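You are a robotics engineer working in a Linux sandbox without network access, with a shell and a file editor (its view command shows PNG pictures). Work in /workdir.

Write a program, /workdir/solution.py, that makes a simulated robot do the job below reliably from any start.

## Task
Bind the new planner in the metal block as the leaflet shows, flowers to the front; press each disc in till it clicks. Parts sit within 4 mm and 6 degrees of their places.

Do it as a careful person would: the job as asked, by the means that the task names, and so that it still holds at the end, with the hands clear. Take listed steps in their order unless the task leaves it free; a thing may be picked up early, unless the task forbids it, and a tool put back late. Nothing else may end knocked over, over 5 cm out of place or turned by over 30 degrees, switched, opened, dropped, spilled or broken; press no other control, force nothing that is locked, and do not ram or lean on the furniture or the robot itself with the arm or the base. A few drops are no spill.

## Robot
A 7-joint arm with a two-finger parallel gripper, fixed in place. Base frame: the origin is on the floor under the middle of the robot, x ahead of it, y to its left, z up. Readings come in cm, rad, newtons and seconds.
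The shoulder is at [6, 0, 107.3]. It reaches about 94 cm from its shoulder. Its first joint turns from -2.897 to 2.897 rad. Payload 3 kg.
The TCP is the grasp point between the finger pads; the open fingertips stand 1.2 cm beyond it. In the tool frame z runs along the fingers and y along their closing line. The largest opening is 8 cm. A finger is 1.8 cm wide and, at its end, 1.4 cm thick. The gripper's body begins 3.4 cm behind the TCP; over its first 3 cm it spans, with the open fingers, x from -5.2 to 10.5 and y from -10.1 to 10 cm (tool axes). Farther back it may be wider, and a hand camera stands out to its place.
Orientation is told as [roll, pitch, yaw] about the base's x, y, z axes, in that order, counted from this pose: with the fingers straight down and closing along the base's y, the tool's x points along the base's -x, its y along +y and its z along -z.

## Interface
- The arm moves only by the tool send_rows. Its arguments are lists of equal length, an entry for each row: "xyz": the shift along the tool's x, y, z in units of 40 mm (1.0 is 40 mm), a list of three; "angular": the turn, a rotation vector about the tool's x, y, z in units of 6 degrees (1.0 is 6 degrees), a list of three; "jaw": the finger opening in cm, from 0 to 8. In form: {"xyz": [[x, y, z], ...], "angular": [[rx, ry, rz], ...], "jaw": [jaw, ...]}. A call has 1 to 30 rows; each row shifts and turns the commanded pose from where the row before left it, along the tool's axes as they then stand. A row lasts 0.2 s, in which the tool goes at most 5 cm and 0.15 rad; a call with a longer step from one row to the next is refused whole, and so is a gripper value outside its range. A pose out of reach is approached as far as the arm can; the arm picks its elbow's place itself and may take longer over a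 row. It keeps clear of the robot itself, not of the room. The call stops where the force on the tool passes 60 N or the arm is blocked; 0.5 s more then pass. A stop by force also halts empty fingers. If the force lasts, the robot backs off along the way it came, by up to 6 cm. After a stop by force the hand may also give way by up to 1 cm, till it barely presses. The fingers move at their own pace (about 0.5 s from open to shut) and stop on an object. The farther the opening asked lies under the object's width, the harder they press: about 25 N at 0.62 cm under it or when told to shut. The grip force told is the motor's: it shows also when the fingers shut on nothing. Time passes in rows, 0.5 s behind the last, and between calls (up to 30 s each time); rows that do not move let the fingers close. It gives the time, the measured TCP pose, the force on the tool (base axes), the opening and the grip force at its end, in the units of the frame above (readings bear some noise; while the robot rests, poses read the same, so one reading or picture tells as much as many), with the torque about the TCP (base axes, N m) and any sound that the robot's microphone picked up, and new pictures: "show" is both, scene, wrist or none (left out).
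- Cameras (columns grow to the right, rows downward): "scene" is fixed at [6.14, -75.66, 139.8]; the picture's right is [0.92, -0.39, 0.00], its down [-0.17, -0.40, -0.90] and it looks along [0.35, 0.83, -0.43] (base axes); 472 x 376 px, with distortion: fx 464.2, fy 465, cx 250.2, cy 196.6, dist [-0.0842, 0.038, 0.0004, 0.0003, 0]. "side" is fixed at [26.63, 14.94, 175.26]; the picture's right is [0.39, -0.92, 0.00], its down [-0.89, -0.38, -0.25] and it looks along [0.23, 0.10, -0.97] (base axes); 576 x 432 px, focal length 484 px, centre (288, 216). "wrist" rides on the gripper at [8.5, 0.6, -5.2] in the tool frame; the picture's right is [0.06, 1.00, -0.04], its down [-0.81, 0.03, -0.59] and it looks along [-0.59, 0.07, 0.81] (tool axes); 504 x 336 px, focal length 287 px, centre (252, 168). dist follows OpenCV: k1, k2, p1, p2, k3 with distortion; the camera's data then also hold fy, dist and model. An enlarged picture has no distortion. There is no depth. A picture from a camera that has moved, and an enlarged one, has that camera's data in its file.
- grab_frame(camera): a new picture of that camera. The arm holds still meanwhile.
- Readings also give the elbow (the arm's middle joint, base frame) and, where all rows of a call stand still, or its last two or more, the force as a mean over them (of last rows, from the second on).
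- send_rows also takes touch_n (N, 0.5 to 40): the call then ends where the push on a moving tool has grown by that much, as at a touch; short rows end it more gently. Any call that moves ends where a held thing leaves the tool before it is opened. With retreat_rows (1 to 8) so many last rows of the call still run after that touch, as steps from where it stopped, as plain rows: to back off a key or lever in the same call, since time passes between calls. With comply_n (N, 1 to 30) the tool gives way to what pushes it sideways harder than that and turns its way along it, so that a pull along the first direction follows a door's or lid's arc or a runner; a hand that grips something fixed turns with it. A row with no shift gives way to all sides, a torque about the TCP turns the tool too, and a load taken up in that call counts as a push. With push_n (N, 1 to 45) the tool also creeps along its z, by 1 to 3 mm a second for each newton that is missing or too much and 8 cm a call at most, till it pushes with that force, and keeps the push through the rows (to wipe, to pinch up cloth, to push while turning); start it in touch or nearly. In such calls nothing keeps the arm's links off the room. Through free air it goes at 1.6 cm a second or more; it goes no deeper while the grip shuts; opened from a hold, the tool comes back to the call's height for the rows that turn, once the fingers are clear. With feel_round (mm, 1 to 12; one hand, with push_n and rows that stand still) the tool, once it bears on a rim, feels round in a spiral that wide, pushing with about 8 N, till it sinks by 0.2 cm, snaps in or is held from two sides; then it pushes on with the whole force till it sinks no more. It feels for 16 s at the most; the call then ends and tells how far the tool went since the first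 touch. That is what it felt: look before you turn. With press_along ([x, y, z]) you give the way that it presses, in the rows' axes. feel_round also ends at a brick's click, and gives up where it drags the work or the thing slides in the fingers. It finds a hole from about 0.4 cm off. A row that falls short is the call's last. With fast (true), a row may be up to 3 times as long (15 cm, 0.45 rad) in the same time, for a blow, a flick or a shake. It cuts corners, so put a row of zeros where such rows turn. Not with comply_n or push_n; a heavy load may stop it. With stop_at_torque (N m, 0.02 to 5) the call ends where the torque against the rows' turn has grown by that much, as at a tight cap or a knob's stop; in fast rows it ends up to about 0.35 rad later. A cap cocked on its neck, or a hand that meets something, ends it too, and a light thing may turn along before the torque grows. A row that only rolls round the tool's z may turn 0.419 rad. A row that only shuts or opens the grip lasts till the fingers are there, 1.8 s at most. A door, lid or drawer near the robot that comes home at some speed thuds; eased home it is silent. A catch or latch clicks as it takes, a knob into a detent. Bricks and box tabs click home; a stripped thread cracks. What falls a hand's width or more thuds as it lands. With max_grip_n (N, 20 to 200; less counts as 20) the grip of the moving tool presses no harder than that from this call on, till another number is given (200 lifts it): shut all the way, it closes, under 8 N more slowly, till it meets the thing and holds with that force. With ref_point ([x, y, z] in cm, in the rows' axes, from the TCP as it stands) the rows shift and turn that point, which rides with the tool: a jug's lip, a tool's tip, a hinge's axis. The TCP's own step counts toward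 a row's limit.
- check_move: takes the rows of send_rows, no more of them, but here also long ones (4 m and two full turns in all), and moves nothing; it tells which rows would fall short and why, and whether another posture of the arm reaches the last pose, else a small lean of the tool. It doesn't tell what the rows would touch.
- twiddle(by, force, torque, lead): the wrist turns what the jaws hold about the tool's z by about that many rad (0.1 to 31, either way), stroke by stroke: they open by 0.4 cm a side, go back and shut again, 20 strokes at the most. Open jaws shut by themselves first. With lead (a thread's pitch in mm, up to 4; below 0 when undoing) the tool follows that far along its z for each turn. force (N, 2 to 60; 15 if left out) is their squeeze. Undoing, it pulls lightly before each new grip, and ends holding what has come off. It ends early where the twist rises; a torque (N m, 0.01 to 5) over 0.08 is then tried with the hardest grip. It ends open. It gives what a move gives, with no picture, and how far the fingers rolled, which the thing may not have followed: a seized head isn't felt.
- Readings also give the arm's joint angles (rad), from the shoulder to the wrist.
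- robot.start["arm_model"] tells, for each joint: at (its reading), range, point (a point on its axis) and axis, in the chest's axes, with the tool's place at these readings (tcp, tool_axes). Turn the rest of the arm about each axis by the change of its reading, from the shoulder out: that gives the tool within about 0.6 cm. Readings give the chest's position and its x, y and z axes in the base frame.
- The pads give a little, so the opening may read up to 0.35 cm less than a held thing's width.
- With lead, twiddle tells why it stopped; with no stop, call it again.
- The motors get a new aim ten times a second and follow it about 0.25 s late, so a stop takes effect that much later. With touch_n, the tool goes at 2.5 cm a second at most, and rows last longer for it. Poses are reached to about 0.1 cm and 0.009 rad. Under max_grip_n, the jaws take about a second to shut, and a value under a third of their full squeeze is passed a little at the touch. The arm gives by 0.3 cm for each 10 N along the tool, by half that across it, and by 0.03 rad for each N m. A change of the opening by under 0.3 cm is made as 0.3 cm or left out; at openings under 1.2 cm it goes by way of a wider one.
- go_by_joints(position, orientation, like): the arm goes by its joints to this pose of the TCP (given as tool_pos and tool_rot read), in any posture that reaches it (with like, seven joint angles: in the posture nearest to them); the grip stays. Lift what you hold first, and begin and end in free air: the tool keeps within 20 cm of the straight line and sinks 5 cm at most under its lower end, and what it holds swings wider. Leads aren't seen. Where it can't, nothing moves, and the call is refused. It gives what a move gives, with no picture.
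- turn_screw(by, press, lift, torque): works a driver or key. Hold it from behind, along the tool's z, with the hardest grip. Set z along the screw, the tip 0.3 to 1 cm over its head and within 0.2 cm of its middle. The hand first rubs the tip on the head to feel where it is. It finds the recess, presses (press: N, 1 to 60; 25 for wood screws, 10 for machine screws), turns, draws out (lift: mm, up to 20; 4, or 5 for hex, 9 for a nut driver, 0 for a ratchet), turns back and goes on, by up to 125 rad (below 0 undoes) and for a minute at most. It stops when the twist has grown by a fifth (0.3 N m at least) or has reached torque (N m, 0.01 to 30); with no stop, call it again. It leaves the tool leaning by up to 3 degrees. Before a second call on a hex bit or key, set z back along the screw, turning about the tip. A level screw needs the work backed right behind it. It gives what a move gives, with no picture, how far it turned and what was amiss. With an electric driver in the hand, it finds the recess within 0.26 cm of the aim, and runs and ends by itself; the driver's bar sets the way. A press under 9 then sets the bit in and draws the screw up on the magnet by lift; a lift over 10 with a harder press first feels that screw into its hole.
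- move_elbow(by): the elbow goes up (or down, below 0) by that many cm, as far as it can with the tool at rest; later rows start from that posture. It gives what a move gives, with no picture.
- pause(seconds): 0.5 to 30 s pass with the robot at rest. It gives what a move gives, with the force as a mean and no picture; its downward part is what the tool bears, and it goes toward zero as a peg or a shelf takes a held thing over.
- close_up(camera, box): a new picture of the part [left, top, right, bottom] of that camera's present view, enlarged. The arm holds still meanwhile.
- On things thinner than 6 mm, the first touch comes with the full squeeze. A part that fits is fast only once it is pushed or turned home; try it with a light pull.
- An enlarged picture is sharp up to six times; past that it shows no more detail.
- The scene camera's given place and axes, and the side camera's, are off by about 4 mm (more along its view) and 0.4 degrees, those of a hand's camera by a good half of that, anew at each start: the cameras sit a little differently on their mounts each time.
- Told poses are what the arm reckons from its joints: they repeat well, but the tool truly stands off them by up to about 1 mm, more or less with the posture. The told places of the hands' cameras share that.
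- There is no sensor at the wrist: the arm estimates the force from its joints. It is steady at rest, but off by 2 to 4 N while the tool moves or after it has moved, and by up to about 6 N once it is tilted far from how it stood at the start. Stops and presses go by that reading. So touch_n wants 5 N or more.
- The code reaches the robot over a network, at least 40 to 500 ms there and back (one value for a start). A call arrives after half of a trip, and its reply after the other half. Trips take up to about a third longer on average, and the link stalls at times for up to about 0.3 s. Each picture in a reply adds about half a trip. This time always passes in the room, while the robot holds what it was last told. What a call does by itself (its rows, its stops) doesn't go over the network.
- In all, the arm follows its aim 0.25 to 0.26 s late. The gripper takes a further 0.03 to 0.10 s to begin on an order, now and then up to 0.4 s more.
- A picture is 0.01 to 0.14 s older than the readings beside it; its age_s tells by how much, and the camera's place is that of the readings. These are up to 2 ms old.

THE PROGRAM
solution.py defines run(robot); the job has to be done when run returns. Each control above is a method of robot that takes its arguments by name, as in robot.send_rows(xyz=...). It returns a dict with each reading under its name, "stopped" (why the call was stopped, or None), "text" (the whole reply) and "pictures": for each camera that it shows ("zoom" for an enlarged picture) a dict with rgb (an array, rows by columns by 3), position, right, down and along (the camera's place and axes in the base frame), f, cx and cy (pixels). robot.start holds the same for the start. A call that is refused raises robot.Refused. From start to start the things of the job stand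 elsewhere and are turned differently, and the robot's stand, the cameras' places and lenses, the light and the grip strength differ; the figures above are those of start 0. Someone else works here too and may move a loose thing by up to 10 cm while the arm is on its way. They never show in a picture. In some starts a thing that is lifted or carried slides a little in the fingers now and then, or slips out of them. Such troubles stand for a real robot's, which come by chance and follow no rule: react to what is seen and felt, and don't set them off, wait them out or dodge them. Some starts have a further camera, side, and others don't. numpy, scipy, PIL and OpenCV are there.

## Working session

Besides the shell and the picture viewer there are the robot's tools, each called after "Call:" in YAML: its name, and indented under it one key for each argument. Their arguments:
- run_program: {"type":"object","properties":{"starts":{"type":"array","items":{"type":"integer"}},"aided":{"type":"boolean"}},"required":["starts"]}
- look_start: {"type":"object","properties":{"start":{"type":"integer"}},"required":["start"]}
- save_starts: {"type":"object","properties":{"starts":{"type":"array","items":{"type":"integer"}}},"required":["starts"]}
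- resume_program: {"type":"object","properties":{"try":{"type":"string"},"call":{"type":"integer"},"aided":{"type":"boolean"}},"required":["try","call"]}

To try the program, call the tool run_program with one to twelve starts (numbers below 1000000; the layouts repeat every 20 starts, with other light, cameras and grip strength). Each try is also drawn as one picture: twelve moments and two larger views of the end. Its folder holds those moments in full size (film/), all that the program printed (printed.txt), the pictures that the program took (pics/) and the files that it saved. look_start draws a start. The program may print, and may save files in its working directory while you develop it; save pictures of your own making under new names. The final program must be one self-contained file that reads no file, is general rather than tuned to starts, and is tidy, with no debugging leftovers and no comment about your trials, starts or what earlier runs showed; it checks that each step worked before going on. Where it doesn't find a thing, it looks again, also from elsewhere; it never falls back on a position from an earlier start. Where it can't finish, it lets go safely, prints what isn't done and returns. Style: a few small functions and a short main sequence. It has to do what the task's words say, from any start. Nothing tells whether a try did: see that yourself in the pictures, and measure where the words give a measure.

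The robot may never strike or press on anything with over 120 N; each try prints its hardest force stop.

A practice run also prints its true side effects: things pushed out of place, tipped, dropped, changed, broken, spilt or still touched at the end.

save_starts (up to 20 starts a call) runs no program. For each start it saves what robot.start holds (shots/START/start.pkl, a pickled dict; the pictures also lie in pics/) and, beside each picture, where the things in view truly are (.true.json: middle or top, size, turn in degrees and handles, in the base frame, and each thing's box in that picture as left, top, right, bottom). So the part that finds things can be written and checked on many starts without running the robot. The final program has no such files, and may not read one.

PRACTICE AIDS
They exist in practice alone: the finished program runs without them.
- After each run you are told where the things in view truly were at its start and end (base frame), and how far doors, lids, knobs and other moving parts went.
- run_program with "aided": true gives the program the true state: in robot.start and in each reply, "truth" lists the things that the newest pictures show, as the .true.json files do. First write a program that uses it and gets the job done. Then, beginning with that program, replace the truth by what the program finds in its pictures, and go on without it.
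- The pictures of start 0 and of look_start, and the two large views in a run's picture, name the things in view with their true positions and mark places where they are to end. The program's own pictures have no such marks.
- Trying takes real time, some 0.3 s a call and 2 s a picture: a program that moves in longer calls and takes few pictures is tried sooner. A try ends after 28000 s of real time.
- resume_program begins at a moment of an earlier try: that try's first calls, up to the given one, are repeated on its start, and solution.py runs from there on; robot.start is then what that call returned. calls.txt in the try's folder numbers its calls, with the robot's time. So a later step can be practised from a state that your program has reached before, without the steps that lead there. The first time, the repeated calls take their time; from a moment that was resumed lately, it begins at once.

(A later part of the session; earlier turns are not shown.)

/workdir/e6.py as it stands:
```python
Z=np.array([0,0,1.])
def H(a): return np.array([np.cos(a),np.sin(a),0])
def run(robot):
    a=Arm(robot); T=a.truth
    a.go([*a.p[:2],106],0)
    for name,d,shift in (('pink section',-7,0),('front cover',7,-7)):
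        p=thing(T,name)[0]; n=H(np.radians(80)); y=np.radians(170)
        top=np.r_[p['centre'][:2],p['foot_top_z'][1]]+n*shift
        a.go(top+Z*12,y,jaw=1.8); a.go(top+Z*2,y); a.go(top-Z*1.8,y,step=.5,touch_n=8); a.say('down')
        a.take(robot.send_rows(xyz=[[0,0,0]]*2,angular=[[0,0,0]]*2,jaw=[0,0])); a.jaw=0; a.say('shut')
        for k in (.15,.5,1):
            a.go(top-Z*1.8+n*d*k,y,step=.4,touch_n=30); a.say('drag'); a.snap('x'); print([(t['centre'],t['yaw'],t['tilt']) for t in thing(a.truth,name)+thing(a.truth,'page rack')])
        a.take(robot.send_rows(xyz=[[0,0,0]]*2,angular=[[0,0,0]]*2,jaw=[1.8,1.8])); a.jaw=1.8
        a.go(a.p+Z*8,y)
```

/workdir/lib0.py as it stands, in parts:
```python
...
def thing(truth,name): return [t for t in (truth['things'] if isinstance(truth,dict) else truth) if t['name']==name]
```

Call:
run_program:
  starts: [22]
  aided: true

```text
start 22: the program ran to its end; ended at 36 s after 25 calls; force stops 0; side effects: none; picture: runs/008_start22/film.png
truly, at the start (base frame, cm): binding block middle [38.2, 48.1, 76.1], turned 12.0 degrees; front cover middle [24.2, 74.9, 80.6], turned -10.0 degrees; pink section middle [22.7, 66.7, 80.2], turned -10.0 degrees; yellow section middle [25.7, 83.3, 80.2], turned -10.0 degrees; blue section middle [24.9, 79.1, 80.2], turned 170.0 degrees; back cover middle [23.4, 70.7, 80.6], turned -10.0 degrees; binding disc middle [62.9, 39.3, 76.3], turned -74.0 degrees; binding disc middle [66.5, 26.7, 76.3], turned -74.0 degrees; binding disc middle [63.8, 36.2, 76.3], turned -74.0 degrees; binding disc middle [67.3, 23.6, 76.3], turned -74.0 degrees; binding disc middle [64.7, 33.0, 76.3], turned -74.0 degrees; binding disc middle [68.2, 20.4, 76.3], turned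 -74.0 degrees; binding disc middle [65.6, 29.9, 76.3], turned -74.0 degrees
truly, at the end (base frame, cm): binding block middle [38.2, 48.1, 76.1], turned 12.0 degrees; front cover middle [24.2, 74.7, 80.6], turned -10.0 degrees; pink section middle [22.6, 66.3, 80.2], turned -10.0 degrees; yellow section middle [25.6, 82.9, 80.2], turned -10.0 degrees; blue section middle [24.9, 78.7, 80.2], turned 170.0 degrees; back cover middle [23.3, 70.2, 80.6], turned -10.0 degrees; binding disc middle [62.9, 39.3, 76.3], turned -74.0 degrees; binding disc middle [66.5, 26.7, 76.3], turned -74.0 degrees; binding disc middle [63.8, 36.2, 76.3], turned -74.0 degrees; binding disc middle [67.3, 23.6, 76.3], turned -74.0 degrees; binding disc middle [64.7, 33.0, 76.3], turned -74.0 degrees; binding disc middle [68.2, 20.4, 76.3], turned -74.0 degrees; binding disc middle [65.6, 29.9, 76.3], turned -74.0 degrees; page rack middle [24.1, 74.6, 75.2], turned -10.0 degrees
down t 9.5 [22.69, 66.78, 84.59] [-0.002, -0.003, 2.962] F [-0.7, 0.1, -0.5] M [-0.07, -0.08, 0.12] w 1.8 0.0 stop None []
shut t 10.8 [22.69, 66.75, 84.61] [0.0, -0.005, 2.962] F [-0.5, 0.3, -0.5] M [0.21, 0.02, 0.1] w 0.53 34.1 stop None ['mean force: [-0.65, -0.13, 0.12]']
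drag t 12.0 [22.55, 65.93, 84.75] [-0.021, 0.0, 2.969] F [1.1, 7.2, -0.4] M [0.59, 0.15, -0.08] w 0.55 33.6 stop None []
[([22.6, 66.1, 80.4], -10.0, 3), ([24.1, 74.6, 75.2], -10.0, 0)]
drag t 14.3 [22.06, 63.2, 84.63] [0.0, 0.0, 2.962] F [1.4, 6.7, 0.8] M [0.62, 0.23, -0.05] w 0.53 34.0 stop None []
[([22.0, 63.3, 80.3], -10.0, 1), ([23.6, 71.7, 75.2], -10.0, 0)]
drag t 17.0 [21.52, 59.84, 84.72] [0.004, 0.003, 2.97] F [0.5, 6.3, -0.9] M [0.33, 0.15, 0.07] w 0.53 34.0 stop None []
[([21.5, 59.9, 80.3], -10.0, 1), ([23.0, 68.3, 75.2], -10.0, 0)]
down t 25.3 [23.01, 68.0, 85.44] [-0.004, -0.002, 2.965] F [-0.4, -0.2, 0.2] M [0.09, -0.09, -0.07] w 1.82 0.1 stop None []
shut t 26.5 [23.0, 68.06, 85.41] [-0.011, -0.002, 2.969] F [0.1, 2.1, -0.2] M [0.41, -0.01, 0.1] w 0.3 34.2 stop None ['mean force: [-0.07, 1.36, -0.05]']
drag t 27.8 [23.2, 68.81, 85.37] [0.024, -0.001, 2.967] F [-0.8, -5.9, 2.2] M [-0.36, -0.07, 0.16] w 0.3 33.6 stop None []
[([23.1, 68.6, 80.6], -10.0, 3), ([23.0, 68.3, 75.2], -10.0, 0)]
drag t 30.1 [23.55, 71.36, 85.43] [0.003, 0.0, 2.969] F [-1.3, -6.3, 0.7] M [-0.26, -0.05, 0.07] w 0.3 33.8 stop None []
[([23.5, 71.2, 80.6], -10.0, 2), ([23.4, 71.0, 75.2], -10.0, 0)]
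drag t 32.7 [24.22, 74.89, 85.46] [-0.005, 0.0, 2.96] F [-1.6, -4.8, 0.4] M [-0.14, 0.0, 0.0] w 0.3 33.7 stop None []
[([24.2, 74.8, 80.7], -10.0, 1), ([24.1, 74.6, 75.2], -10.0, 0)]
```

```bash
cd /workdir
cat > p1.py <<'E'
"""Binds a disc-bound planner: five pages go into the block's slots, seven discs into their notches.

Everything is found with the hand camera. Lengths are in cm. A pose is [x, y, z, yaw, pitch, scale]
of the middle of a thing's top; the sizes below hold at scale 1, and the scale is measured.
"""
import cv2
import numpy as np
from scipy.ndimage import gaussian_filter1d
from scipy.optimize import least_squares
from scipy.spatial.transform import Rotation

X, Y, Z, YAW, PITCH, SCALE = range(6)
UP = np.array([0.0, 0.0, 1.0])

BLOCK = (22.0, 9.0, 5.0)                  # length, width, height
HOLDER = (22.4, 6.35, 1.8)
COVER = (19.0, 0.3, 12.4)
SECTION = (17.8, 0.5, 11.7)
DISC = 4.4
SLOTS = (1.55, 0.82, 0.0, -0.82, -1.55)   # across the block, from the back to the front
NOTCHES = 2.54 * np.arange(-3, 4)         # along a page
NOTCH_WIDTH = 0.58
SEATS = 3.1 * np.arange(-3, 4)            # along the disc holder
RACK_FLOOR = 0.6                          # a page's foot over the table, in the rack
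SPINE = 8.0                               # the seated pages' top over the block
PAGE_HUES = {"back cover": 265, "blue section": 212, "yellow section": 47, "pink section": 345,
             "front cover": 168}


# ---------------------------------------------------------------- geometry

def heading(yaw):
    return np.array([np.cos(yaw), np.sin(yaw), 0.0])


def wrap(angle, period=2 * np.pi):
    return (angle + period / 2) % period - period / 2


def turn(yaw, pitch=0.0):
    return Rotation.from_euler("yz", [pitch, yaw]).as_matrix()


def place(pose, points):
    """Points of a thing, in the base frame."""
    return pose[:3] + pose[SCALE] * np.asarray(points, float) @ turn(pose[YAW], pose[PITCH]).T


def shifted(pose, offset):
    return np.r_[place(pose, offset), pose[YAW:]]


def grid(xs, ys, zs=0.0):
    return np.stack(np.meshgrid(xs, ys, zs), -1).squeeze()


def page_size(name):
    return COVER if "cover" in name else SECTION


def outline(*lines):
    """Short pieces (middle, end, is a bright ridge) of lines (from, to, pieces, is a bright ridge)."""
    rows = [np.r_[p + (q - p) / 2, q, ridge] for a, b, count, ridge in lines
            for p, q in zip(np.linspace(a, b, count + 1), np.linspace(a, b, count + 1)[1:])]
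    return np.array(rows)


def rectangle(size):
    x, y = size[0] / 2, size[1] / 2
    return ([((0.3 - x, s * y, 0), (x - 0.3, s * y, 0), 14, False) for s in (-1, 1)]
            + [((s * x, 0.3 - y, 0), (s * x, y - 0.3, 0), 10, False) for s in (-1, 1)])


def page_outline(size):
    """The edges of a page that show from its -y side."""
    x, y = size[0] / 2, size[1] / 2
    sides = np.sort(np.r_[-x, NOTCHES - NOTCH_WIDTH / 2, NOTCHES + NOTCH_WIDTH / 2, x])
    return outline(*[((s, -y, -0.2), (s, -y, -1.1), 1, False) for s in sides[1:-1]],
                   *[((s, -y, -0.2), (s, -y, -3.2), 4, False) for s in (-x, x)],
                   *[((a + 0.2, y, 0), (b - 0.2, y, 0), 2, False) for a, b in sides.reshape(-1, 2)])


BLOCK_OUTLINE = outline(*rectangle(BLOCK), *[((-8.5, y, 0), (8.5, y, 0), 8, True)
                                             for y in (-1.23, -0.41, 0.41, 1.23)])
HOLDER_OUTLINE = outline(*rectangle(HOLDER))


# ---------------------------------------------------------------- pictures

class View:
    """A hand-camera picture. `mount` corrects the camera's told place and axes."""

    def __init__(self, picture, mount):
        self.rgb = picture["rgb"].astype(np.float32)
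        self.position = np.array(picture["position"], float)
        self.axes = np.column_stack([picture[k] for k in ("right", "down", "along")])
        self.focal = picture["f"]
        self.centre = np.array([picture["cx"], picture["cy"]]) - 0.5
        self.mount = mount

    def project(self, points):
        seen = (points - self.position) @ self.axes - self.mount[:3]
        seen = seen @ Rotation.from_rotvec(self.mount[3:]).as_matrix()
        return seen[..., :2] / np.maximum(seen[..., 2:], 0.1) * self.focal + self.centre

    def pixels(self, where):
        """Colours at picture coordinates; NaN outside the picture."""
        flat = where.reshape(len(where), -1, 2).astype(np.float32)
        colours = cv2.remap(self.rgb, flat, None, cv2.INTER_LINEAR, borderValue=(np.nan,) * 3)
        return colours.reshape(where.shape[:-1] + (3,))

    def colours(self, pose, points):
        return self.pixels(self.project(place(pose, points)))


def find_edges(view, pose, model, reach):
    """For each piece of the model: the sharpest edge within `reach` pixels, its normal, and if there is one."""
    middle = view.project(place(pose, model[:, :3]))
    along = view.project(place(pose, model[:, 3:6])) - middle
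    normal = along[:, ::-1] * [1, -1] / np.linalg.norm(along, axis=1, keepdims=True)
    steps = np.arange(-reach - 3, reach + 3.1, 0.5)
    profile = view.pixels(middle[:, None, None] + steps[:, None, None] * normal[:, None, None]
                          + np.linspace(-1, 1, 9)[:, None] * along[:, None, None]).mean(2)
    ridge = model[:, 6] > 0
    sharp = np.linalg.norm(gaussian_filter1d(profile, 1.5, axis=1, order=1), axis=2)
    sharp[ridge] = -3 * gaussian_filter1d(profile[ridge].mean(2), 2.2, axis=1, order=2) * (reach <= 2)
    inside = np.isfinite(profile).all((1, 2))
    sharp = np.nan_to_num(sharp)
    best = sharp[:, 6:-6].argmax(1) + 6
    before, peak, after = (sharp[np.arange(len(best)), best + k] for k in (-1, 0, 1))
    offset = steps[best] + 0.25 * np.clip((before - after) / np.minimum(before - 2 * peak + after, -1e-6), -1, 1)
    found = inside & (peak >= np.maximum(before, after)) & (peak > 1.0)
    return middle + offset[:, None] * normal, normal, found, inside


def fit(views, model, pose, slack, mount_slack=0.0, reaches=(8, 4, 2, 2)):
    """Lays a model's edges onto the views. The pose may change by about `slack`, the camera's mount
    by about `mount_slack`. Returns the pose and the least share of edges that agree in a view."""
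    mount = views[0].mount
    start = np.r_[pose, mount]
    slack = np.r_[slack, np.broadcast_to(mount_slack, 6)]
    spread = np.diag(slack)[:, slack > 0]
    change = np.zeros(spread.shape[1])

    def misses(change):
        state = start + spread @ change
        mount[:] = state[6:]
        points = place(state[:6], model[:, :3])
        return [((view.project(points) - at) * normal).sum(1)[found]
                for view, (at, normal, found, _) in zip(views, edges)]

    for reach in reaches:
        edges = [find_edges(view, pose, model, reach) for view in views]
        soft = max(0.6, reach / 5)
        change = least_squares(lambda c: np.r_[soft * np.arctan(np.concatenate(misses(c)) / soft), 0.5 * c], change).x
        pose = (start + spread @ change)[:6]
    shares = [np.sum(abs(miss) < 1.2) / max(edge[3].sum(), len(model) / 3) for miss, edge in zip(misses(change), edges)]
    return pose, min(shares)


def find_bar(view, height, weights, inner, outer):
    """The (contrast, pose) at which a mix of log colours is highest in all inner boxes against all outer
    ones. A box is (x, y, length, width) and stands for its mirror images too."""
    cell, best = 0.4, (-np.inf, None)
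    cells = grid(*[np.arange(-55, 55, cell)] * 2)
    middle = view.position + view.axes[:, 2] * (height - view.position[Z]) / view.axes[Z, 2]

    def means(plan, boxes):
        for x, y, length, width in boxes:
            mean = cv2.sepFilter2D(plan, -1, *[np.full(n, 1 / n) for n in (int(length / cell) | 1, int(width / cell) | 1)])
            for dx, dy in {(x, y), (-x, y), (x, -y), (-x, -y)}:
                yield np.roll(mean, (round(dy / cell), round(dx / cell)), (0, 1))

    for yaw in np.radians(np.arange(0, 180, 3)):
        frame = np.r_[middle, yaw, 0, 1]
        plan = np.log(view.colours(frame, cells) + 10) @ np.float32(weights)
        contrast = np.nan_to_num(np.min(list(means(plan, inner)), 0) - np.max(list(means(plan, outer)), 0))
        contrast = cv2.GaussianBlur(contrast, (0, 0), 1)
        if contrast.max() > best[0]:
            best = contrast.max(), shifted(frame, cells.reshape(-1, 3)[contrast.argmax()])
    return best


def spot_block(view, height):
    """Dark slots in a light frame."""
    return find_bar(view, height, (-0.5, -0.3, -0.2), [(0, 0, 5, 3), (6.3, 0, 5, 3)],
                    [(0, 3.1, 6, 1.3), (6.5, 3.1, 6, 1.3), (10.2, 0, 1.3, 6)])


def spot_holder(view, height):
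    """A dark, reddish bar."""
    return find_bar(view, height, (1, -1, -0.5), [(0, 1.4, 7, 2.6), (7.6, 1.4, 6, 2.6)],
                    [(0, 4.8, 7, 2), (7.6, 4.8, 6, 2), (13, 0, 2, 6)])
E
cat > t1.py <<'E'
from p1 import *
import pickle,time
from lib0 import thing
np.set_printoptions(precision=2,suppress=True,linewidth=170)
for i in range(21,33):
    L=pickle.load(open(f'runs/007_start{i}/log.pkl','rb')); T=L[0]['truth']; mount=np.zeros(6)
    b=thing(T,'binding block')[0]; ds=thing(T,'binding disc'); dc=np.mean([d['centre'] for d in ds],0)
    V=[View(l['pic'],mount) for l in L[1:5]]
    t=time.time(); o=f'{i}'
    for f,h,c,y in ((spot_block,79,b['centre'],b['yaw']),(spot_holder,76,dc,ds[0]['yaw'])):
        o+=' |'
        for v in V:
            s,p=f(v,h); e=np.linalg.norm(p[:2]-c[:2])
            o+=f' {s:.2f}'+(f'({e:.1f},{wrap(np.degrees(p[3])-y,180):.0f})' if e<4 else 'x')
    print(o,round(time.time()-t,1))
E
python3 t1.py
```

```text
21 | 0.25x 0.38(0.5,1) 0.25(0.7,1) 0.13x | 0.43(0.3,1) 0.38(1.2,1) 0.05x 0.05x 3.2
22 | 0.15x 0.46(0.2,0) 0.50(0.1,0) 0.01x | 0.08x 0.06x 0.37(0.6,-1) 0.01x 3.2
23 | 0.09x 0.26(0.5,1) 0.11x 0.04x | 0.16x 0.47(0.4,1) 0.54(0.7,1) 0.04x 2.7
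24 | 0.63(0.7,0) 0.57(0.4,0) 0.27(1.3,0) 0.10x | 0.11x 0.49(1.0,-4) 0.33(0.4,-4) 0.03x 2.6
25 | 0.18x 0.60(0.6,1) 0.47(0.4,-2) 0.22x | 0.56(1.1,1) 0.38(0.3,4) 0.15x 0.11x 2.6
26 | 0.50(0.3,2) 0.43(0.2,2) 0.03x 0.03x | 0.65(0.5,0) 0.05x 0.04x 0.02x 2.6
27 | 0.30(0.2,-1) 0.38(0.4,-1) 0.25x 0.04x | 0.04x 0.51(0.8,0) 0.50(0.4,0) 0.03x 3.0
28 | 0.13x 0.59(1.0,-1) 0.83(1.3,2) 0.14x | 0.02x 0.05x 0.74(1.1,-1) 0.02x 2.8
29 | 0.03x 0.19x 0.43(1.0,1) 0.13x | 0.11x 0.02x 0.03x 0.55(1.1,0) 2.7
30 | 0.15x 0.42(0.7,-1) 0.53(0.9,2) 0.12x | 0.14x 0.11x 0.47(0.5,0) 0.52(0.8,0) 3.5
31 | 0.19x 0.37(0.1,0) 0.37(0.1,0) 0.23x | 0.43(0.6,2) 0.32(0.8,-1) 0.10x 0.05x 2.8
32 | 0.16x 0.55(0.2,1) 0.68(0.3,-2) 0.12x | 0.04x 0.04x 0.54(0.5,0) 0.01x 2.8
```

```bash
cd /workdir; cat > t1.py <<'E'
from p1 import *
import pickle,time
from lib0 import thing
D=[pickle.load(open(f'runs/007_start{i}/log.pkl','rb')) for i in range(21,33)]
def ev(name,kind,w,inner,outer):
    tp=[];fp=[];er=[]
    for L in D:
        T=L[0]['truth']; b=thing(T,'binding block')[0]; ds=thing(T,'binding disc')
        c,h=(b['centre'],79) if kind=='b' else (np.mean([d['centre'] for d in ds],0),76)
        R=[find_bar(View(l['pic'],np.zeros(6)),h,w,inner,outer) for l in L[1:5]]
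        good=[(s,np.linalg.norm(p[:2]-c[:2])) for s,p in R if np.linalg.norm(p[:2]-c[:2])<4]
        tp.append(max(good)[0] if good else 0); er.append(max(good)[1] if good else 9); fp+=[s for s,p in R if np.linalg.norm(p[:2]-c[:2])>=4]
    print(name,'tp',np.sort(tp).round(2)[:4],'fp',np.sort(fp).round(2)[-3:],'err',round(max(er),1))
ev('b1','b',(-.33,-.33,-.33),[(0,0,5,3),(6.5,0,5,3)],[(0,3.2,6,1),(6.5,3.2,6,1)])
ev('b2','b',(0,0,-1),[(0,0,5,3),(6.5,0,5,3)],[(0,3.2,6,1),(6.5,3.2,6,1)])
ev('b3','b',(0,0,-1),[(0,0,5,3),(6.5,0,5,3)],[(0,2.8,6,1),(6.5,2.8,6,1),(10,0,.5,7)])
ev('b4','b',(-.33,-.33,-.33),[(0,0,5,3),(6.5,0,5,3)],[(0,2.8,6,1),(6.5,2.8,6,1)])
ev('h1','h',(1,-1,-.5),[(0,0,7,5.4),(7.6,0,6,5.4)],[(0,5.2,7,2),(7.6,5.2,6,2),(13.2,0,2,6)])
ev('h2','h',(1,-1.5,-.5),[(0,0,7,5.4),(7.6,0,6,5.4)],[(0,5.2,7,2),(7.6,5.2,6,2),(13.2,0,2,6)])
E
python3 t1.py
```

```text
b1 tp [0.   0.3  0.39 0.43] fp [0.36 0.4  0.41] err 9
b2 tp [0.   0.25 0.37 0.4 ] fp [0.56 0.59 0.63] err 9
b3 tp [0.   0.27 0.3  0.34] fp [0.25 0.27 0.65] err 9
b4 tp [0.26 0.36 0.38 0.39] fp [0.24 0.25 0.27] err 1.2
h1 tp [0.42 0.49 0.5  0.54] fp [0.22 0.23 0.27] err 1.1
h2 tp [0.7  0.85 0.88 0.91] fp [0.31 0.33 0.36] err 1.1
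```

```bash
cd /workdir; python3 -c "
from p1 import *
import pickle
from lib0 import thing
rows=[]
for i in range(21,33):
    L=pickle.load(open(f'runs/007_start{i}/log.pkl','rb')); b=thing(L[0]['truth'],'binding block')[0]
    pose=np.r_[b['centre'][:2],b['foot_top_z'][1],np.radians(b['yaw']),0,1]
    ims=[np.nan_to_num(View(l['pic'],np.zeros(6)).colours(pose,grid(np.arange(-14,14,.1),np.arange(-7,7,.1)))) for l in L[1:5]]
    rows.append(np.hstack(sorted(ims,key=lambda m:(m==0).sum())[:2]))
cv2.imwrite('v/m.png',np.hstack([np.vstack(rows[:6]),np.vstack(rows[6:])])[...,::-1].astype(np.uint8))
"
```

```text
(no output)
```

View /workdir/v/m.png

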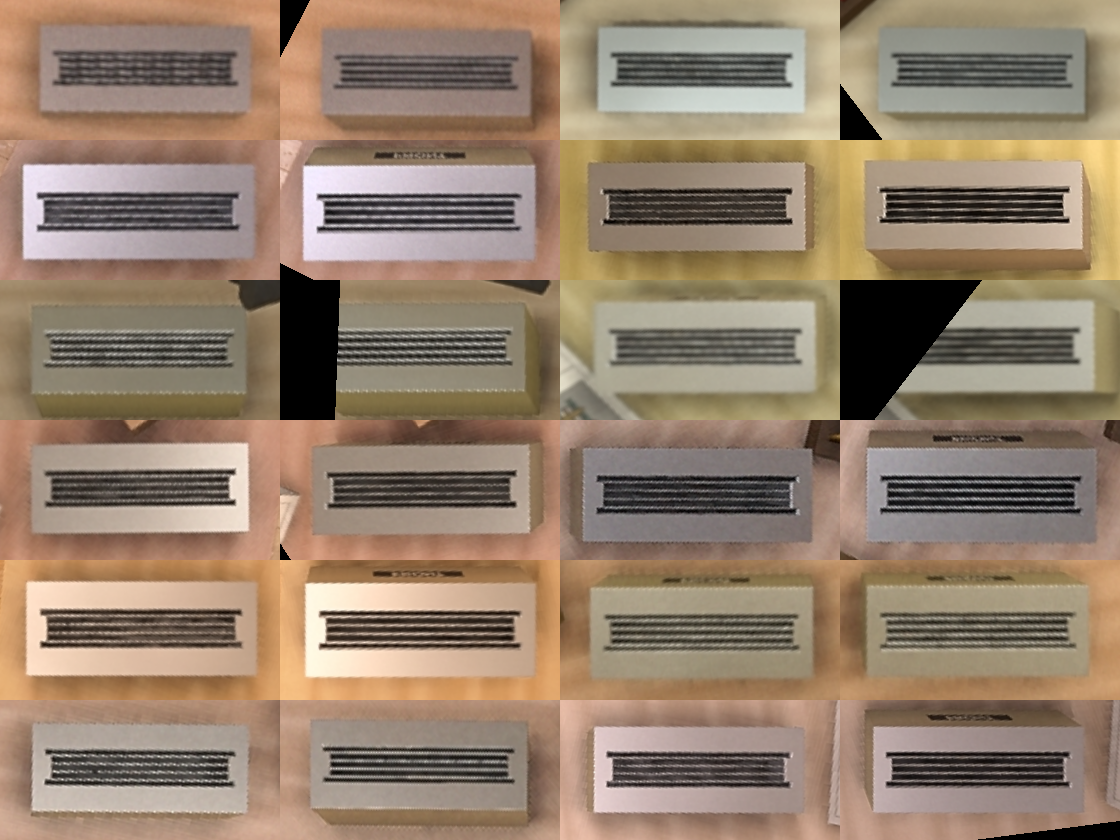

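```bash
cd /workdir; cat > t1.py <<'E'
from p1 import *
import pickle,time
from lib0 import thing
D=[pickle.load(open(f'runs/007_start{i}/log.pkl','rb')) for i in range(21,33)]
def mk(l,pre):
    v=View(l['pic'],np.zeros(6)); v.rgb=pre(v.rgb); return v
def ev(name,pre,w,inner,outer):
    tp=[];fp=[];er=[]
    for L in D:
        T=L[0]['truth']; c=thing(T,'binding block')[0]['centre']
        R=[find_bar(mk(l,pre),79,w,inner,outer) for l in L[1:5]]
        good=[(s,np.linalg.norm(p[:2]-c[:2])) for s,p in R if np.linalg.norm(p[:2]-c[:2])<4]
        tp.append(max(good)[0] if good else 0); er.append(max(good)[1] if good else 9); fp+=[s for s,p in R if np.linalg.norm(p[:2]-c[:2])>=4]
    print(name,'tp',np.sort(tp).round(2)[:4],'fp',np.sort(fp).round(2)[-3:],'err',round(max(er),1))
I=[(0,0,5,3),(6.5,0,5,3)];O=[(0,3.2,6,1),(6.5,3.2,6,1),(10.4,0,1,6)]
k=np.ones((3,3))
ev('erode',lambda m:cv2.erode(m,k),(-.5,-.3,-.2),I,O)
ev('grad',lambda m:cv2.morphologyEx(m,cv2.MORPH_GRADIENT,k),(.33,.33,.33),I,O[:2])
ev('blackhat5',lambda m:cv2.morphologyEx(m,cv2.MORPH_BLACKHAT,np.ones((5,5))),(.33,.33,.33),I,O)
ev('blackhat31',lambda m:cv2.morphologyEx(m,cv2.MORPH_BLACKHAT,np.ones((25,25))),(.33,.33,.33),I,O)
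E
python3 t1.py
cat > t2.py <<'E'
from p1 import *
import pickle,time
from lib0 import thing
np.set_printoptions(precision=2,suppress=True,linewidth=190)
MS=[.25,.25,.35,.005,.005,.005]
out={}
for i in range(21,33):
    L=pickle.load(open(f'runs/007_start{i}/log.pkl','rb')); T=L[0]['truth']; mount=np.zeros(6)
    b=thing(T,'binding block')[0]; tp=np.r_[b['centre'][:2],b['foot_top_z'][1],np.radians(b['yaw']),0,b['size'][0]/22]
    V=[View(l['pic'],mount) for l in L[1:11]]
    t=time.time()
    pose=tp+[.3,-.3,0,.02,0,0]
    pose,sh=fit(V[4:],BLOCK_OUTLINE,pose,[1,1,1,.05,0,.05],MS,(16,8,4,2,2))
    e=pose-tp; m=mount.copy(); out[i]=(pose,m)
    per=[fit([v],BLOCK_OUTLINE,pose,[1,1,0,.05,0,0],reaches=(2,2)) for v in V[4:]]
    print(i,e[:3],f'{np.degrees(e[3]):.2f} {e[5]*22:.2f} sh {sh:.2f}',m[:3],m[3:]*1000,np.array([np.linalg.norm((p-pose)[:2]) for p,s in per]),np.array([s for p,s in per]),round(time.time()-t,1))
pickle.dump(out,open('cal.pkl','wb'))
E
python3 t2.py
```

```text
erode tp [0.6  0.63 0.63 0.93] fp [0.23 0.34 0.39] err 1.4
grad tp [1.13 1.21 1.37 1.51] fp [0.51 0.51 0.56] err 1.3
blackhat5 tp [0.77 0.78 0.86 1.42] fp [0.19 0.21 0.39] err 1.3
blackhat31 tp [0.62 0.73 0.75 0.75] fp [0.78 0.79 0.89] err 1.3
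21 [ 0.    0.04 -0.01] 0.71 -0.04 sh 0.94 [-0.27  0.1  -0.1 ] [ 9.02 -0.47 -3.83] [0.04 0.02 0.02 0.04 0.01 0.01] [1.  1.  1.  1.  1.  0.9] 0.2
22 [-0.03  0.11  0.01] -0.12 0.02 sh 0.82 [ 0.02  0.28 -0.07] [ 5.26 -3.54 -0.1 ] [0.02 0.04 0.07 0.   0.02 0.02] [1.   0.82 1.   1.   0.84 1.  ] 0.2
23 [-0.01  0.02 -0.14] -0.08 0.01 sh 0.97 [0.17 0.07 0.27] [ 3.33  1.06 -0.96] [0.   0.01 0.02 0.05 0.01 0.05] [1.   1.   0.95 1.   1.   1.  ] 0.2
24 [0.04 0.13 0.09] -0.42 0.02 sh 0.90 [-0.06  0.21 -0.03] [ 6.87 -1.29 -1.14] [0.02 0.01 0.04 0.01 0.01 0.03] [1.   0.88 0.97 1.   1.   1.  ] 0.2
25 [-0.01  0.01 -0.02] -0.12 -0.01 sh 0.82 [0.03 0.15 0.18] [6.51 2.59 2.43] [0.   0.04 0.04 0.02 0.02 0.05] [0.97 0.82 1.   1.   0.84 1.  ] 0.2
26 [-0.04  0.07  0.09] 0.40 0.07 sh 0.95 [-0.02  0.19  0.31] [11.11  4.99  2.22] [0.02 0.01 0.01 0.04 0.01 0.02] [1.   1.   1.   1.   1.   0.85] 0.2
27 [-0.08 -0.05  0.15] 0.33 0.02 sh 1.00 [ 0.03  0.27 -0.05] [10.88  0.73  1.87] [0.03 0.02 0.03 0.04 0.02 0.  ] [1.   1.   0.99 1.   0.99 0.99] 0.3
28 [ 0.17  0.12 -0.02] -0.17 -0.03 sh 0.78 [-0.26  0.17  0.41] [12.18 -4.5  -0.54] [0.02 0.03 0.09 0.01 0.01 0.05] [1.   0.82 1.   1.   0.82 1.  ] 0.2
29 [-0.06  0.03 -0.14] -0.32 0.05 sh 0.96 [-0.04  0.12  0.07] [-3.85 -0.46  0.07] [0.02 0.05 0.11 0.01 0.01 0.02] [1.   0.91 0.98 1.   1.   1.  ] 0.2
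30 [ 0.04 -0.06 -0.01] 0.25 -0.06 sh 0.82 [-0.31  0.12 -0.15] [11.71 -2.94 -1.28] [0.   0.   0.06 0.   0.03 0.03] [1.   0.82 1.   1.   0.82 1.  ] 0.2
31 [-0.01 -0.05 -0.04] 0.23 -0.13 sh 0.99 [ 0.01 -0.   -0.19] [ 7.52 -0.73 -7.57] [0.02 0.01 0.05 0.08 0.02 0.01] [1.   1.   0.97 1.   1.   0.97] 0.2
32 [-0.06 -0.05  0.11] 0.12 0.02 sh 0.81 [ 0.18  0.24 -0.16] [ 6.56 -1.39 -0.26] [0.01 0.01 0.04 0.01 0.06 0.02] [0.99 0.82 1.   1.   0.8  1.  ] 0.2
```

```bash
cd /workdir; python3 - <<'E'
s=open('p1.py').read()
s=s[:s.index('def spot_block')]
s=s.replace('''    def pixels(self, where):
        """Colours at picture coordinates; NaN outside the picture."""
        flat = where.reshape(len(where), -1, 2).astype(np.float32)
        colours = cv2.remap(self.rgb, flat, None, cv2.INTER_LINEAR, borderValue=(np.nan,) * 3)
''','''    def with_rgb(self, rgb):
        view = copy.copy(self)
        view.rgb = rgb
        return view

    def pixels(self, where):
        """Colours at picture coordinates; NaN outside the picture."""
        flat = where.reshape(len(where), -1, 2).astype(np.float32)
        colours = cv2.remap(self.rgb, flat, None, cv2.INTER_LINEAR, borderValue=(np.nan,) * 3)
''').replace('import cv2\n','import copy\n\nimport cv2\n')
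s=s.replace('''        return self.pixels(self.project(place(pose, points)))
''','''        return self.pixels(self.project(place(pose, points)))

    def frame(self, height, yaw=0.0):
        """The level pose at this height that the camera looks at."""
        along = self.axes[:, 2]
        return np.r_[self.position + along * (height - self.position[Z]) / along[Z], yaw, 0, 1]
''').replace('''    middle = view.position + view.axes[:, 2] * (height - view.position[Z]) / view.axes[Z, 2]
''','').replace('frame = np.r_[middle, yaw, 0, 1]','frame = view.frame(height, yaw)')
s+='''def spot_block(view, table):
    """Fine dark lines in a plain frame."""
    lines = view.with_rgb(cv2.morphologyEx(view.rgb, cv2.MORPH_BLACKHAT, np.ones((5, 5))))
    return find_bar(lines, table + BLOCK[Z], (0.33, 0.33, 0.33), [(0, 0, 5, 3), (6.5, 0, 5, 3)],
                    [(0, 3.2, 6, 1), (6.5, 3.2, 6, 1), (10.4, 0, 1, 6)])


def spot_holder(view, table):
    """A dark, reddish bar."""
    return find_bar(view, table + HOLDER[Z], (1, -1.5, -0.5), [(0, 0, 7, 5.4), (7.6, 0, 6, 5.4)],
                    [(0, 5.2, 7, 2), (7.6, 5.2, 6, 2), (13.2, 0, 2, 6)])


def hue_and_depth(colours):
    """Hue in degrees and saturation."""
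    hsv = cv2.cvtColor(np.nan_to_num(colours).reshape(1, -1, 3).astype(np.float32) + 5, cv2.COLOR_RGB2HSV)
    return np.moveaxis(hsv.reshape(colours.shape)[..., :2], -1, 0)


def spot_rack(view, table, block):
    """The (area, pose) of the largest patch of cool colours, the covers', away from the block."""
    frame, cells = view.frame(table + 9), grid(*[np.arange(-55, 55, 0.5)] * 2)
    hue, depth = hue_and_depth(view.colours(frame, cells))
    cool = (abs(hue - 215) < 75) & (depth > 0.25)
    corners = view.project(place(block, grid([-11, 11], [-3, 3], [0, SPINE + 1]).reshape(-1, 3)))
    hidden = cv2.fillConvexPoly(np.zeros_like(view.rgb), cv2.convexHull(corners.astype(np.int32)), (1, 1, 1))
    cool &= view.with_rgb(hidden).colours(frame, cells)[..., 0] == 0
    area = cv2.GaussianBlur(cool.astype(np.float32), (0, 0), 12)
    return area.max(), shifted(frame, cells.reshape(-1, 3)[area.argmax()])


def notched_edges(view, frame, size, yaws):
    """Poses near `frame` at which the picture looks most like the top of a page: [(score, pose)]."""
    cell, peaks = 0.1, []
    cells = grid(np.arange(-19, 19, cell), np.arange(-17, 17, cell))
    xs = np.arange(-110, 111) * cell
    sides = np.r_[-size[0] / 2, NOTCHES - NOTCH_WIDTH / 2, NOTCHES + NOTCH_WIDTH / 2, size[0] / 2]
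    comb = np.exp(-((xs[:, None] - sides) / 0.13) ** 2 / 2).max(1)
    comb = comb / comb.sum() - (comb < 0.1) / np.sum(comb < 0.1)
    for yaw in yaws:
        pose = np.r_[frame[:3], yaw, frame[PITCH:]]
        plan = cv2.GaussianBlur(np.log(view.colours(pose, cells) + 20), (0, 0), 0.7)
        across, along = (np.nan_to_num(np.linalg.norm(g, axis=2)) for g in np.gradient(plan, axis=(0, 1)))
        cuts = cv2.sepFilter2D((along - across) / (along + across + 0.03), -1, comb, np.full(7, 1 / 7))
        best = cuts.max(1)
        for row in np.flatnonzero((best == maximum_filter1d(best, 31)) & (best > 0.12)):
            peaks.append((best[row], shifted(pose, cells[row, cuts[row].argmax()])))
    kept = []
    for score, pose in sorted(peaks, key=lambda peak: -peak[0]):
        if all(abs((pose - other)[:3] @ heading(other[YAW] + np.pi / 2)) > 2.5 for _, other in kept):
            kept.append((score, pose))
    return kept[:7]
'''
s=s.replace('import gaussian_filter1d','import gaussian_filter1d, maximum_filter1d')
open('p1.py','w').write(s)
E
cat > t3.py <<'E'
from p1 import *
import pickle,time
from lib0 import thing
np.set_printoptions(precision=2,suppress=True,linewidth=190)
C=pickle.load(open('cal.pkl','rb'))
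for i in range(21,33):
    L=pickle.load(open(f'runs/007_start{i}/log.pkl','rb')); T=L[0]['truth']; block,mount=C[i]; s=block[5]; table=block[2]-5*s
    V=[View(l['pic'],mount) for l in L[1:]]
    w=np.array([np.nanmedian(v.colours(block,grid(np.arange(-9,9.1),[-3.2,3.2])),(0,1)) for v in V[4:10]]); w=np.median(w/w.mean(1,keepdims=True),0)
    V=[v.with_rgb(v.rgb/w.astype(np.float32)) for v in V]
    P={n:thing(T,n)[0] for n in PAGE_HUES}; rc=np.mean([p['centre'] for p in P.values()],0); ry=np.radians(P['front cover']['yaw'])
    R=[spot_rack(v,table,block) for v in V[:4]]; k=np.argmax([r[0] for r in R]); t=time.time()
    fr=np.r_[R[k][1][:2],table+13*s,0,0,s]
    e=notched_edges(V[k],fr,COVER,np.radians(np.arange(0,180,2)))
    o=f'{i} w{w} a{np.array([r[0] for r in R])} e{np.linalg.norm(fr[:2]-rc[:2]):.1f} '+(f'y{np.degrees(wrap(e[0][1][3]-ry,np.pi)):.0f} {e[0][0]:.2f}' if e else 'none')+f' {time.time()-t:.0f}s\n    '
    for size in (COVER,SECTION):
        fr[2]=table+(size[2]+.6)*s
        for sc,pose in notched_edges(V[10],fr,size,ry+np.radians(np.arange(-5.3,5,1))):
            pose,sh=fit([V[10]],page_outline(size),pose,[.5,.5,.05,.02,0,0],reaches=(5,3,2))
            hue,dep=hue_and_depth(np.nanmedian(V[10].colours(pose,grid(NOTCHES[1:]-1.27,-size[1]/2,[-.3,-.6,-.9])),(0,1)))
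            n=min(P,key=lambda n:np.linalg.norm(pose[:2]-P[n]['centre'][:2])); d=(pose[:3]-P[n]['centre'])@turn(ry)
            if np.hypot(*d[:2])<1 and page_size(n)==size: o+=f'[{n[:2]} {sc:.2f} {sh:.2f} h{hue:.0f} {dep:.2f} {d[0]:.2f} {d[1]:.2f}]'
            elif np.hypot(*d[:2])>1.5: o+=f'(x {sc:.2f} {sh:.2f})'
    print(o.replace('0.','.'))
E
python3 t3.py
```

```text
21 w[1.1  .97 .93] a[.   .05 .11 .35] e4.0 y1 .68 2s
    [ba .66 .95 h269 .40 -.01 -.01][fr .60 .87 h173 .32 .02 -.02](x .42 .63)(x .15 .45)[ye .64 .92 h46 .66 -.06 .06][bl .63 .92 h218 .31 -.01 -.05][pi .55 .74 h353 .34 .16 -.49](x .52 .74)(x .45 .79)(x .15 .32)
22 w[1.02 .96 1.02] a[.44 .42 .   .  ] e1.5 y0 .54 1s
    [fr .59 .92 h171 .33 -.05 -.00](x .55 .50)[ba .52 .82 h274 .39 -.00 .03](x .50 .55)(x .47 .50)(x .15 .35)(x .13 .36)[bl .67 .95 h218 .41 .01 .17][ye .62 .66 h46 .66 -.23 -.34][pi .61 .84 h3 .33 -.02 .08](x .46 .58)(x .38 .58)(x .12 .18)
23 w[1.05 1.02 .92] a[.32 .39 .   .  ] e4.6 y0 .55 1s
    [fr .68 .95 h171 .39 -.10 -.09][ba .52 .87 h267 .47 -.01 -.10](x .48 .45)[pi .70 .92 h355 .32 -.09 -.00][ye .61 .71 h46 .69 .03 -.35][bl .61 .92 h223 .35 -.03 -.07](x .53 .63)(x .37 .61)
24 w[1.09 1.   .92] a[.16 .13 .09 .  ] e4.0 y0 .45 1s
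    [fr .67 .84 h158 .32 -.09 -.10][ba .58 .76 h274 .37 -.13 -.11](x .56 .61)(x .49 .61)(x .48 .61)(x .23 .37)(x .15 .24)[pi .75 .95 h350 .29 -.04 -.10][bl .61 .74 h220 .32 .05 -.45][ye .60 .87 h43 .54 -.03 -.03](x .53 .61)(x .42 .63)(x .22 .34)(x .21 .29)
25 w[1.15 .99 .86] a[.   .   .03 .4 ] e1.3 y0 .56 1s
    [ba .71 .87 h267 .41 -.07 .06][fr .70 .89 h156 .31 -.02 .16](x .54 .53)(x .48 .53)(x .44 .63)(x .18 .29)(x .16 .32)[bl .70 .92 h216 .44 -.01 -.10][pi .67 .74 h343 .42 .18 -.54][ye .60 .79 h40 .72 -.07 -.01](x .54 .58)(x .48 .66)(x .23 .38)
26 w[1.06 1.   .95] a[.23 .32 .03 .  ] e.2 y1 .58 1s
    [fr .62 .92 h157 .35 -.03 -.11][ba .57 .84 h268 .38 -.03 -.10](x .57 .61)(x .57 .66)(x .47 .63)(x .18 .39)(x .17 .42)[pi .74 .95 h341 .36 -.02 .05][ye .61 .92 h41 .67 .03 -.09][bl .58 .71 h214 .44 -.01 -.32](x .46 .63)(x .44 .68)(x .17 .34)(x .15 .37)
27 w[1.   1.03 .97] a[.28 .04 .   .  ] e4.5 y0 .48 1s
    [fr .74 .97 h175 .36 -.08 -.10][ba .70 .87 h270 .43 -.10 -.09](x .39 .55)(x .18 .37)[ye .72 .92 h50 .74 -.11 .01][bl .65 .97 h221 .36 -.08 -.01](x .56 .58)[pi .54 .74 h3 .38 -.27 -.50](x .51 .61)(x .14 .41)
28 w[1.1 1.  .9] a[.31 .27 .   .  ] e1.3 y1 .75 2s
    [fr .71 .95 h171 .35 .00 -.01](x .58 .55)(x .50 .55)[ba .48 .79 h276 .40 -.01 .06](x .19 .46)(x .15 .45)[ye .72 .87 h49 .81 .02 .13][bl .70 .68 h221 .42 -.07 -.28][pi .53 .44 h8 .41 .01 -.01](x .52 .63)(x .33 .63)(x .18 .36)(x .16 .25)
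29 w[1.03 1.02 .94] a[.   .37 .1  .  ] e4.0 y0 .55 1s
    [fr .73 .92 h176 .32 .00 -.12][ba .55 .84 h269 .39 -.02 -.08](x .54 .55)(x .45 .55)(x .43 .53)(x .14 .16)[ye .68 .95 h45 .63 .03 .03][bl .67 .88 h221 .31 -.01 -.12][pi .59 .71 h352 .34 .19 -.51](x .59 .79)(x .37 .61)(x .15 .26)
30 w[1.01 .98 1.01] a[.36 .42 .21 .  ] e4.1 y-1 .56 1s
    [fr .68 .95 h165 .37 .03 -.01](x .53 .71)[ba .49 .87 h263 .45 .09 .08](x .43 .53)(x .18 .44)[ye .70 .95 h47 .69 .03 .06][pi .54 .71 h354 .35 -.08 -.43](x .51 .66)[bl .51 .97 h217 .34 .05 .05](x .37 .71)(x .20 .56)(x .16 .53)
31 w[1.1  1.03 .88] a[.   .02 .13 .43] e.9 y1 .74 1s
    [fr .74 .92 h179 .31 -.05 -.01](x .56 .53)(x .49 .63)(x .48 .61)[ba .46 .79 h283 .33 .01 -.05](x .19 .29)(x .13 .37)[bl .75 .89 h213 .44 -.04 -.07][pi .63 .82 h341 .41 -.05 -.43][ye .61 .97 h39 .70 .02 .03](x .55 .68)(x .34 .58)(x .23 .29)(x .15 .21)
32 w[1.07 .97 .96] a[.28 .12 .   .  ] e.8 y0 .62 1s
    [fr .67 .92 h161 .26 .03 -.20](x .57 .61)[ba .50 .84 h274 .31 .03 -.13](x .46 .50)(x .16 .32)[pi .76 .95 h352 .35 .02 -.09][bl .63 .63 h219 .38 -.11 -.47](x .55 .66)(x .37 .58)[ye .26 .30 h44 .58 .00 .36](x .15 .30)(x .15 .42)
```

```bash
cd /workdir; python3 - <<'E'
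s=open('p1.py').read()
a=s.index('def page_outline'); b=s.index('BLOCK_OUTLINE =')
s=s[:a]+'''def teeth(size):
    """Where each tooth of a page's notched edge begins and ends."""
    sides = np.r_[-size[X] / 2, NOTCHES - NOTCH_WIDTH / 2, NOTCHES + NOTCH_WIDTH / 2, size[X] / 2]
    return np.sort(sides).reshape(-1, 2)


def page_face(size):
    """The edges of a page that show from its -y side."""
    sides, y = teeth(size).ravel(), size[Y] / 2
    return outline(*[((x, -y, -0.2), (x, -y, -1.1), 1, False) for x in sides[1:-1]],
                   *[((x, -y, -0.2), (x, -y, -3.2), 4, False) for x in sides[[0, -1]]],
                   *[((a + 0.2, y, 0), (b - 0.2, y, 0), 2, False) for a, b in teeth(size)])


def page_top(size):
    """The edges of a page that show from above."""
    y = size[Y] / 2
    return outline(*[((a + 0.2, s, 0), (b - 0.2, s, 0), 2, False) for a, b in teeth(size) for s in (-y, y)],
                   *[((x, -0.7 * y, 0), (x, 0.7 * y, 0), 2, False) for x in (teeth(size) + [0.1, -0.1]).ravel()])


'''+s[b:]
s=s.replace('''    sides = np.r_[-size[0] / 2, NOTCHES - NOTCH_WIDTH / 2, NOTCHES + NOTCH_WIDTH / 2, size[0] / 2]
    comb = np.exp(-((xs[:, None] - sides) / 0.13)''','''    comb = np.exp(-((xs[:, None] - teeth(size).ravel()) / 0.13)''')
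open('p1.py','w').write(s)
E
cat > dv.py <<'E'
from p1 import *
def draw(v,pose,model,k=2,box=None):
    im=cv2.resize(np.clip(v.rgb,0,255).astype(np.uint8),None,fx=k,fy=k,interpolation=cv2.INTER_CUBIC)
    at,n,f,ins=find_edges(v,pose,model,2); m=v.project(place(pose,model[:,:3])); e=v.project(place(pose,model[:,3:6]))
    for a,b,c,nn,ok,i in zip(m,e,at,n,f,ins):
        if not i: continue
        good=ok and abs((a-c)@nn)<1.2
        P=lambda p:tuple(int(x) for x in ((p+.5)*k-.5)*16)
        cv2.line(im,P(a-(b-a)*.6),P(a+(b-a)*.6),(0,255,0) if good else (255,0,0),1,cv2.LINE_AA,4)
    if box is not None: im=im[box[1]*k:box[3]*k,box[0]*k:box[2]*k]
    return im
def sheet(ims,cols,f='v/m.png'):
    ims=list(ims)
    while len(ims)%cols: ims.append(ims[0]*0)
    cv2.imwrite(f,np.vstack([np.hstack(ims[r:r+cols]) for r in range(0,len(ims),cols)])[...,::-1])
E
cat > t4.py <<'E'
from dv import *
import pickle,time
from lib0 import thing
C=pickle.load(open('cal.pkl','rb')); ims=[]
for i in range(21,33):
    L=pickle.load(open(f'runs/007_start{i}/log.pkl','rb')); T=L[0]['truth']; block,mount=C[i]; s=block[5]; table=block[2]-5*s
    V=[View(l['pic'],mount) for l in L[1:]]; o=f'{i}'
    w=np.array([np.nanmedian(v.colours(block,grid(np.arange(-9,9.1),[-3.2,3.2])),(0,1)) for v in V[4:10]]); w=np.median(w/w.mean(1,keepdims=True),0)
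    V=[v.with_rgb(v.rgb/w.astype(np.float32)) for v in V]
    ry=np.radians(thing(T,'front cover')[0]['yaw'])
    for n,k in (('front cover',11),('pink section',13)):
        t=thing(T,n)[0]; size=page_size(n); tp=np.r_[t['centre'][:2],table+(size[2]+.6)*s,ry,0,s]
        if np.linalg.norm(L[k+2]['p'][:2]-tp[:2])>.5: continue
        p1,s1=fit([V[k]],page_face(size),tp,[.5,.5,.05,.02,0,0],reaches=(5,3,2))
        p2,s2=fit([V[k+1]],page_top(size),p1,[.5,.5,.05,.02,0,0],reaches=(4,2,2))
        d1=(p1-tp)[:3]@turn(ry); d2=(p2-p1)[:3]@turn(ry)
        o+=f' [{n[:2]} {s1:.2f} {d1.round(2)} | {s2:.2f} {d2.round(2)} {np.degrees(p2[3]-p1[3]):.1f}]'
        if i<27:
            c=int(V[k+1].project(p2[:3])[0]); ims.append(draw(V[k+1],p2,page_top(size),3,[c-27,0,c+27,290]))
    ds=thing(T,'binding disc'); dc=np.mean([d['centre'] for d in ds],0)
    sc,h=spot_holder(V[15],table); h[5]=s
    h,s1=fit([V[15]],HOLDER_OUTLINE,h,[1,1,.05,.05,0,0],reaches=(12,6,3,2))
    h2,s2=fit([V[16]],HOLDER_OUTLINE,h,[1,1,.05,.05,0,0],reaches=(6,3,2))
    hue,dep=hue_and_depth(np.nanmedian(V[15].colours(h,grid(SEATS,np.linspace(-1,1,7),1.1)),0))
    print(o.replace('0.','.'),f'H {sc:.2f} {s1:.2f} {((h[:3]-dc)@turn(h[3]))[:2].round(2)} {s2:.2f} {((h2[:3]-dc)@turn(h[3]))[:2].round(2)}'.replace('0.','.'),wrap(hue,360).astype(int),round(dep.min(),2))
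sheet(ims,12)
E
python3 t4.py
```

```text
21 [fr .89 [.02 .01 .01] | .95 [-.12 -.1   .03] -.3] [pi .68 [-.24 -.33 -.04] | .82 [.05 .27 .04] .1] H .75 .67 [-.03 -1.03] .71 [-.02 -1.07] [24 -2 -5 40 -4 25 24] 0.54
22 [fr .82 [-.01  .    .03] | .98 [-.16 -.13 -.01] -.0] [pi .74 [.02 .1  .09] | .77 [-.13 -.07 -.01] -.7] H .47 .56 [ .03 -1.49] .31 [ .12 -1.3 ] [-1  0  0 38 32 30 29] 0.71
23 [fr .92 [-.01 -.17 -.  ] | 1.00 [-.   -.03  .13] .1] [pi .89 [-.03 -.07  .04] | .84 [.07 .01 .07] .0] H .97 .96 [.04 .03] .96 [.07 .04] [31  8 33  2  1 29 32] 0.68
24 [fr .82 [-.09 -.05  .02] | 1.00 [-.08 -.08  .05] .1] [pi .87 [-.05 -.04  .05] | .84 [-.07 -.09  .03] .4] H .94 .94 [ .04 -.12] .91 [ .05 -.12] [-8 25 31 37 -7 19 -7] 0.47
25 [fr .95 [.03 .23 .08] | .92 [-.12 -.07 -.02] -.0] [pi .95 [-.02 -.05 -.11] | .56 [ .01 -.05  .02] -.0] H 1.08 .90 [.05 .09] 1.00 [.06 .03] [-6 -6 -7 47 27 24 23] 0.48
26 [fr .89 [-.03 -.11  .06] | 1.00 [-.02 -.03  .04] .0] H 1.17 1.00 [.05 .03] 1.00 [.02 .  ] [ 22  -9 -10  38 -12  22  23] 0.48
27 [fr .95 [-.03 -.1  -.01] | .71 [ .05 -.07  .15] -.1] H 1.04 .69 [.01 .04] .96 [ .   -.04] [33 33 43  3  5  8 33] 0.61
28 [fr .89 [.01 .1  .07] | .52 [-.15  .06 -.01] 1.4] [pi .89 [.05 .18 .1 ] | .76 [-.21 -.03 -.07] -.1] H .00 .79 [.16 1.04] .79 [.11 1.16] [ 5 25  5 41 39  3 29] 0.65
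29 [fr .87 [ .01 -.1  -.05] | .96 [-.04 -.08  .05] -.2] H .45 .60 [ .04 -1.16] .62 [ .02 -1.21] [ 9 33  7 43  8 33 34] 0.61
30 [fr .92 [.01 .03 .03] | 1.00 [-.1  -.13  .  ] -.1] H 1.00 .88 [-.06 -.17] .88 [-.01 -.33] [ 0  0  1 44 31 28 29] 0.49
31 [fr .95 [-.03  .02  .01] | 1.00 [-.1  -.1   .02] -.1] [pi .92 [-.04  .   -.06] | .85 [-.16 -.06  .02] .3] H .83 .83 [-.  -1.2] .68 [ .05 -1.34] [ 8 33  4  4 40 32 33] 0.74
32 [fr .92 [ .02 -.14  .05] | 1.00 [-.16 -.05 -.  ] .0] [pi .84 [ .02 -.01  .06] | .94 [-.2  -.05 -.02] .7] H .24 .29 [-35.09   6.61] .00 [-35.09   6.61] [22 24 28 32 32 44 33] 0.08
```

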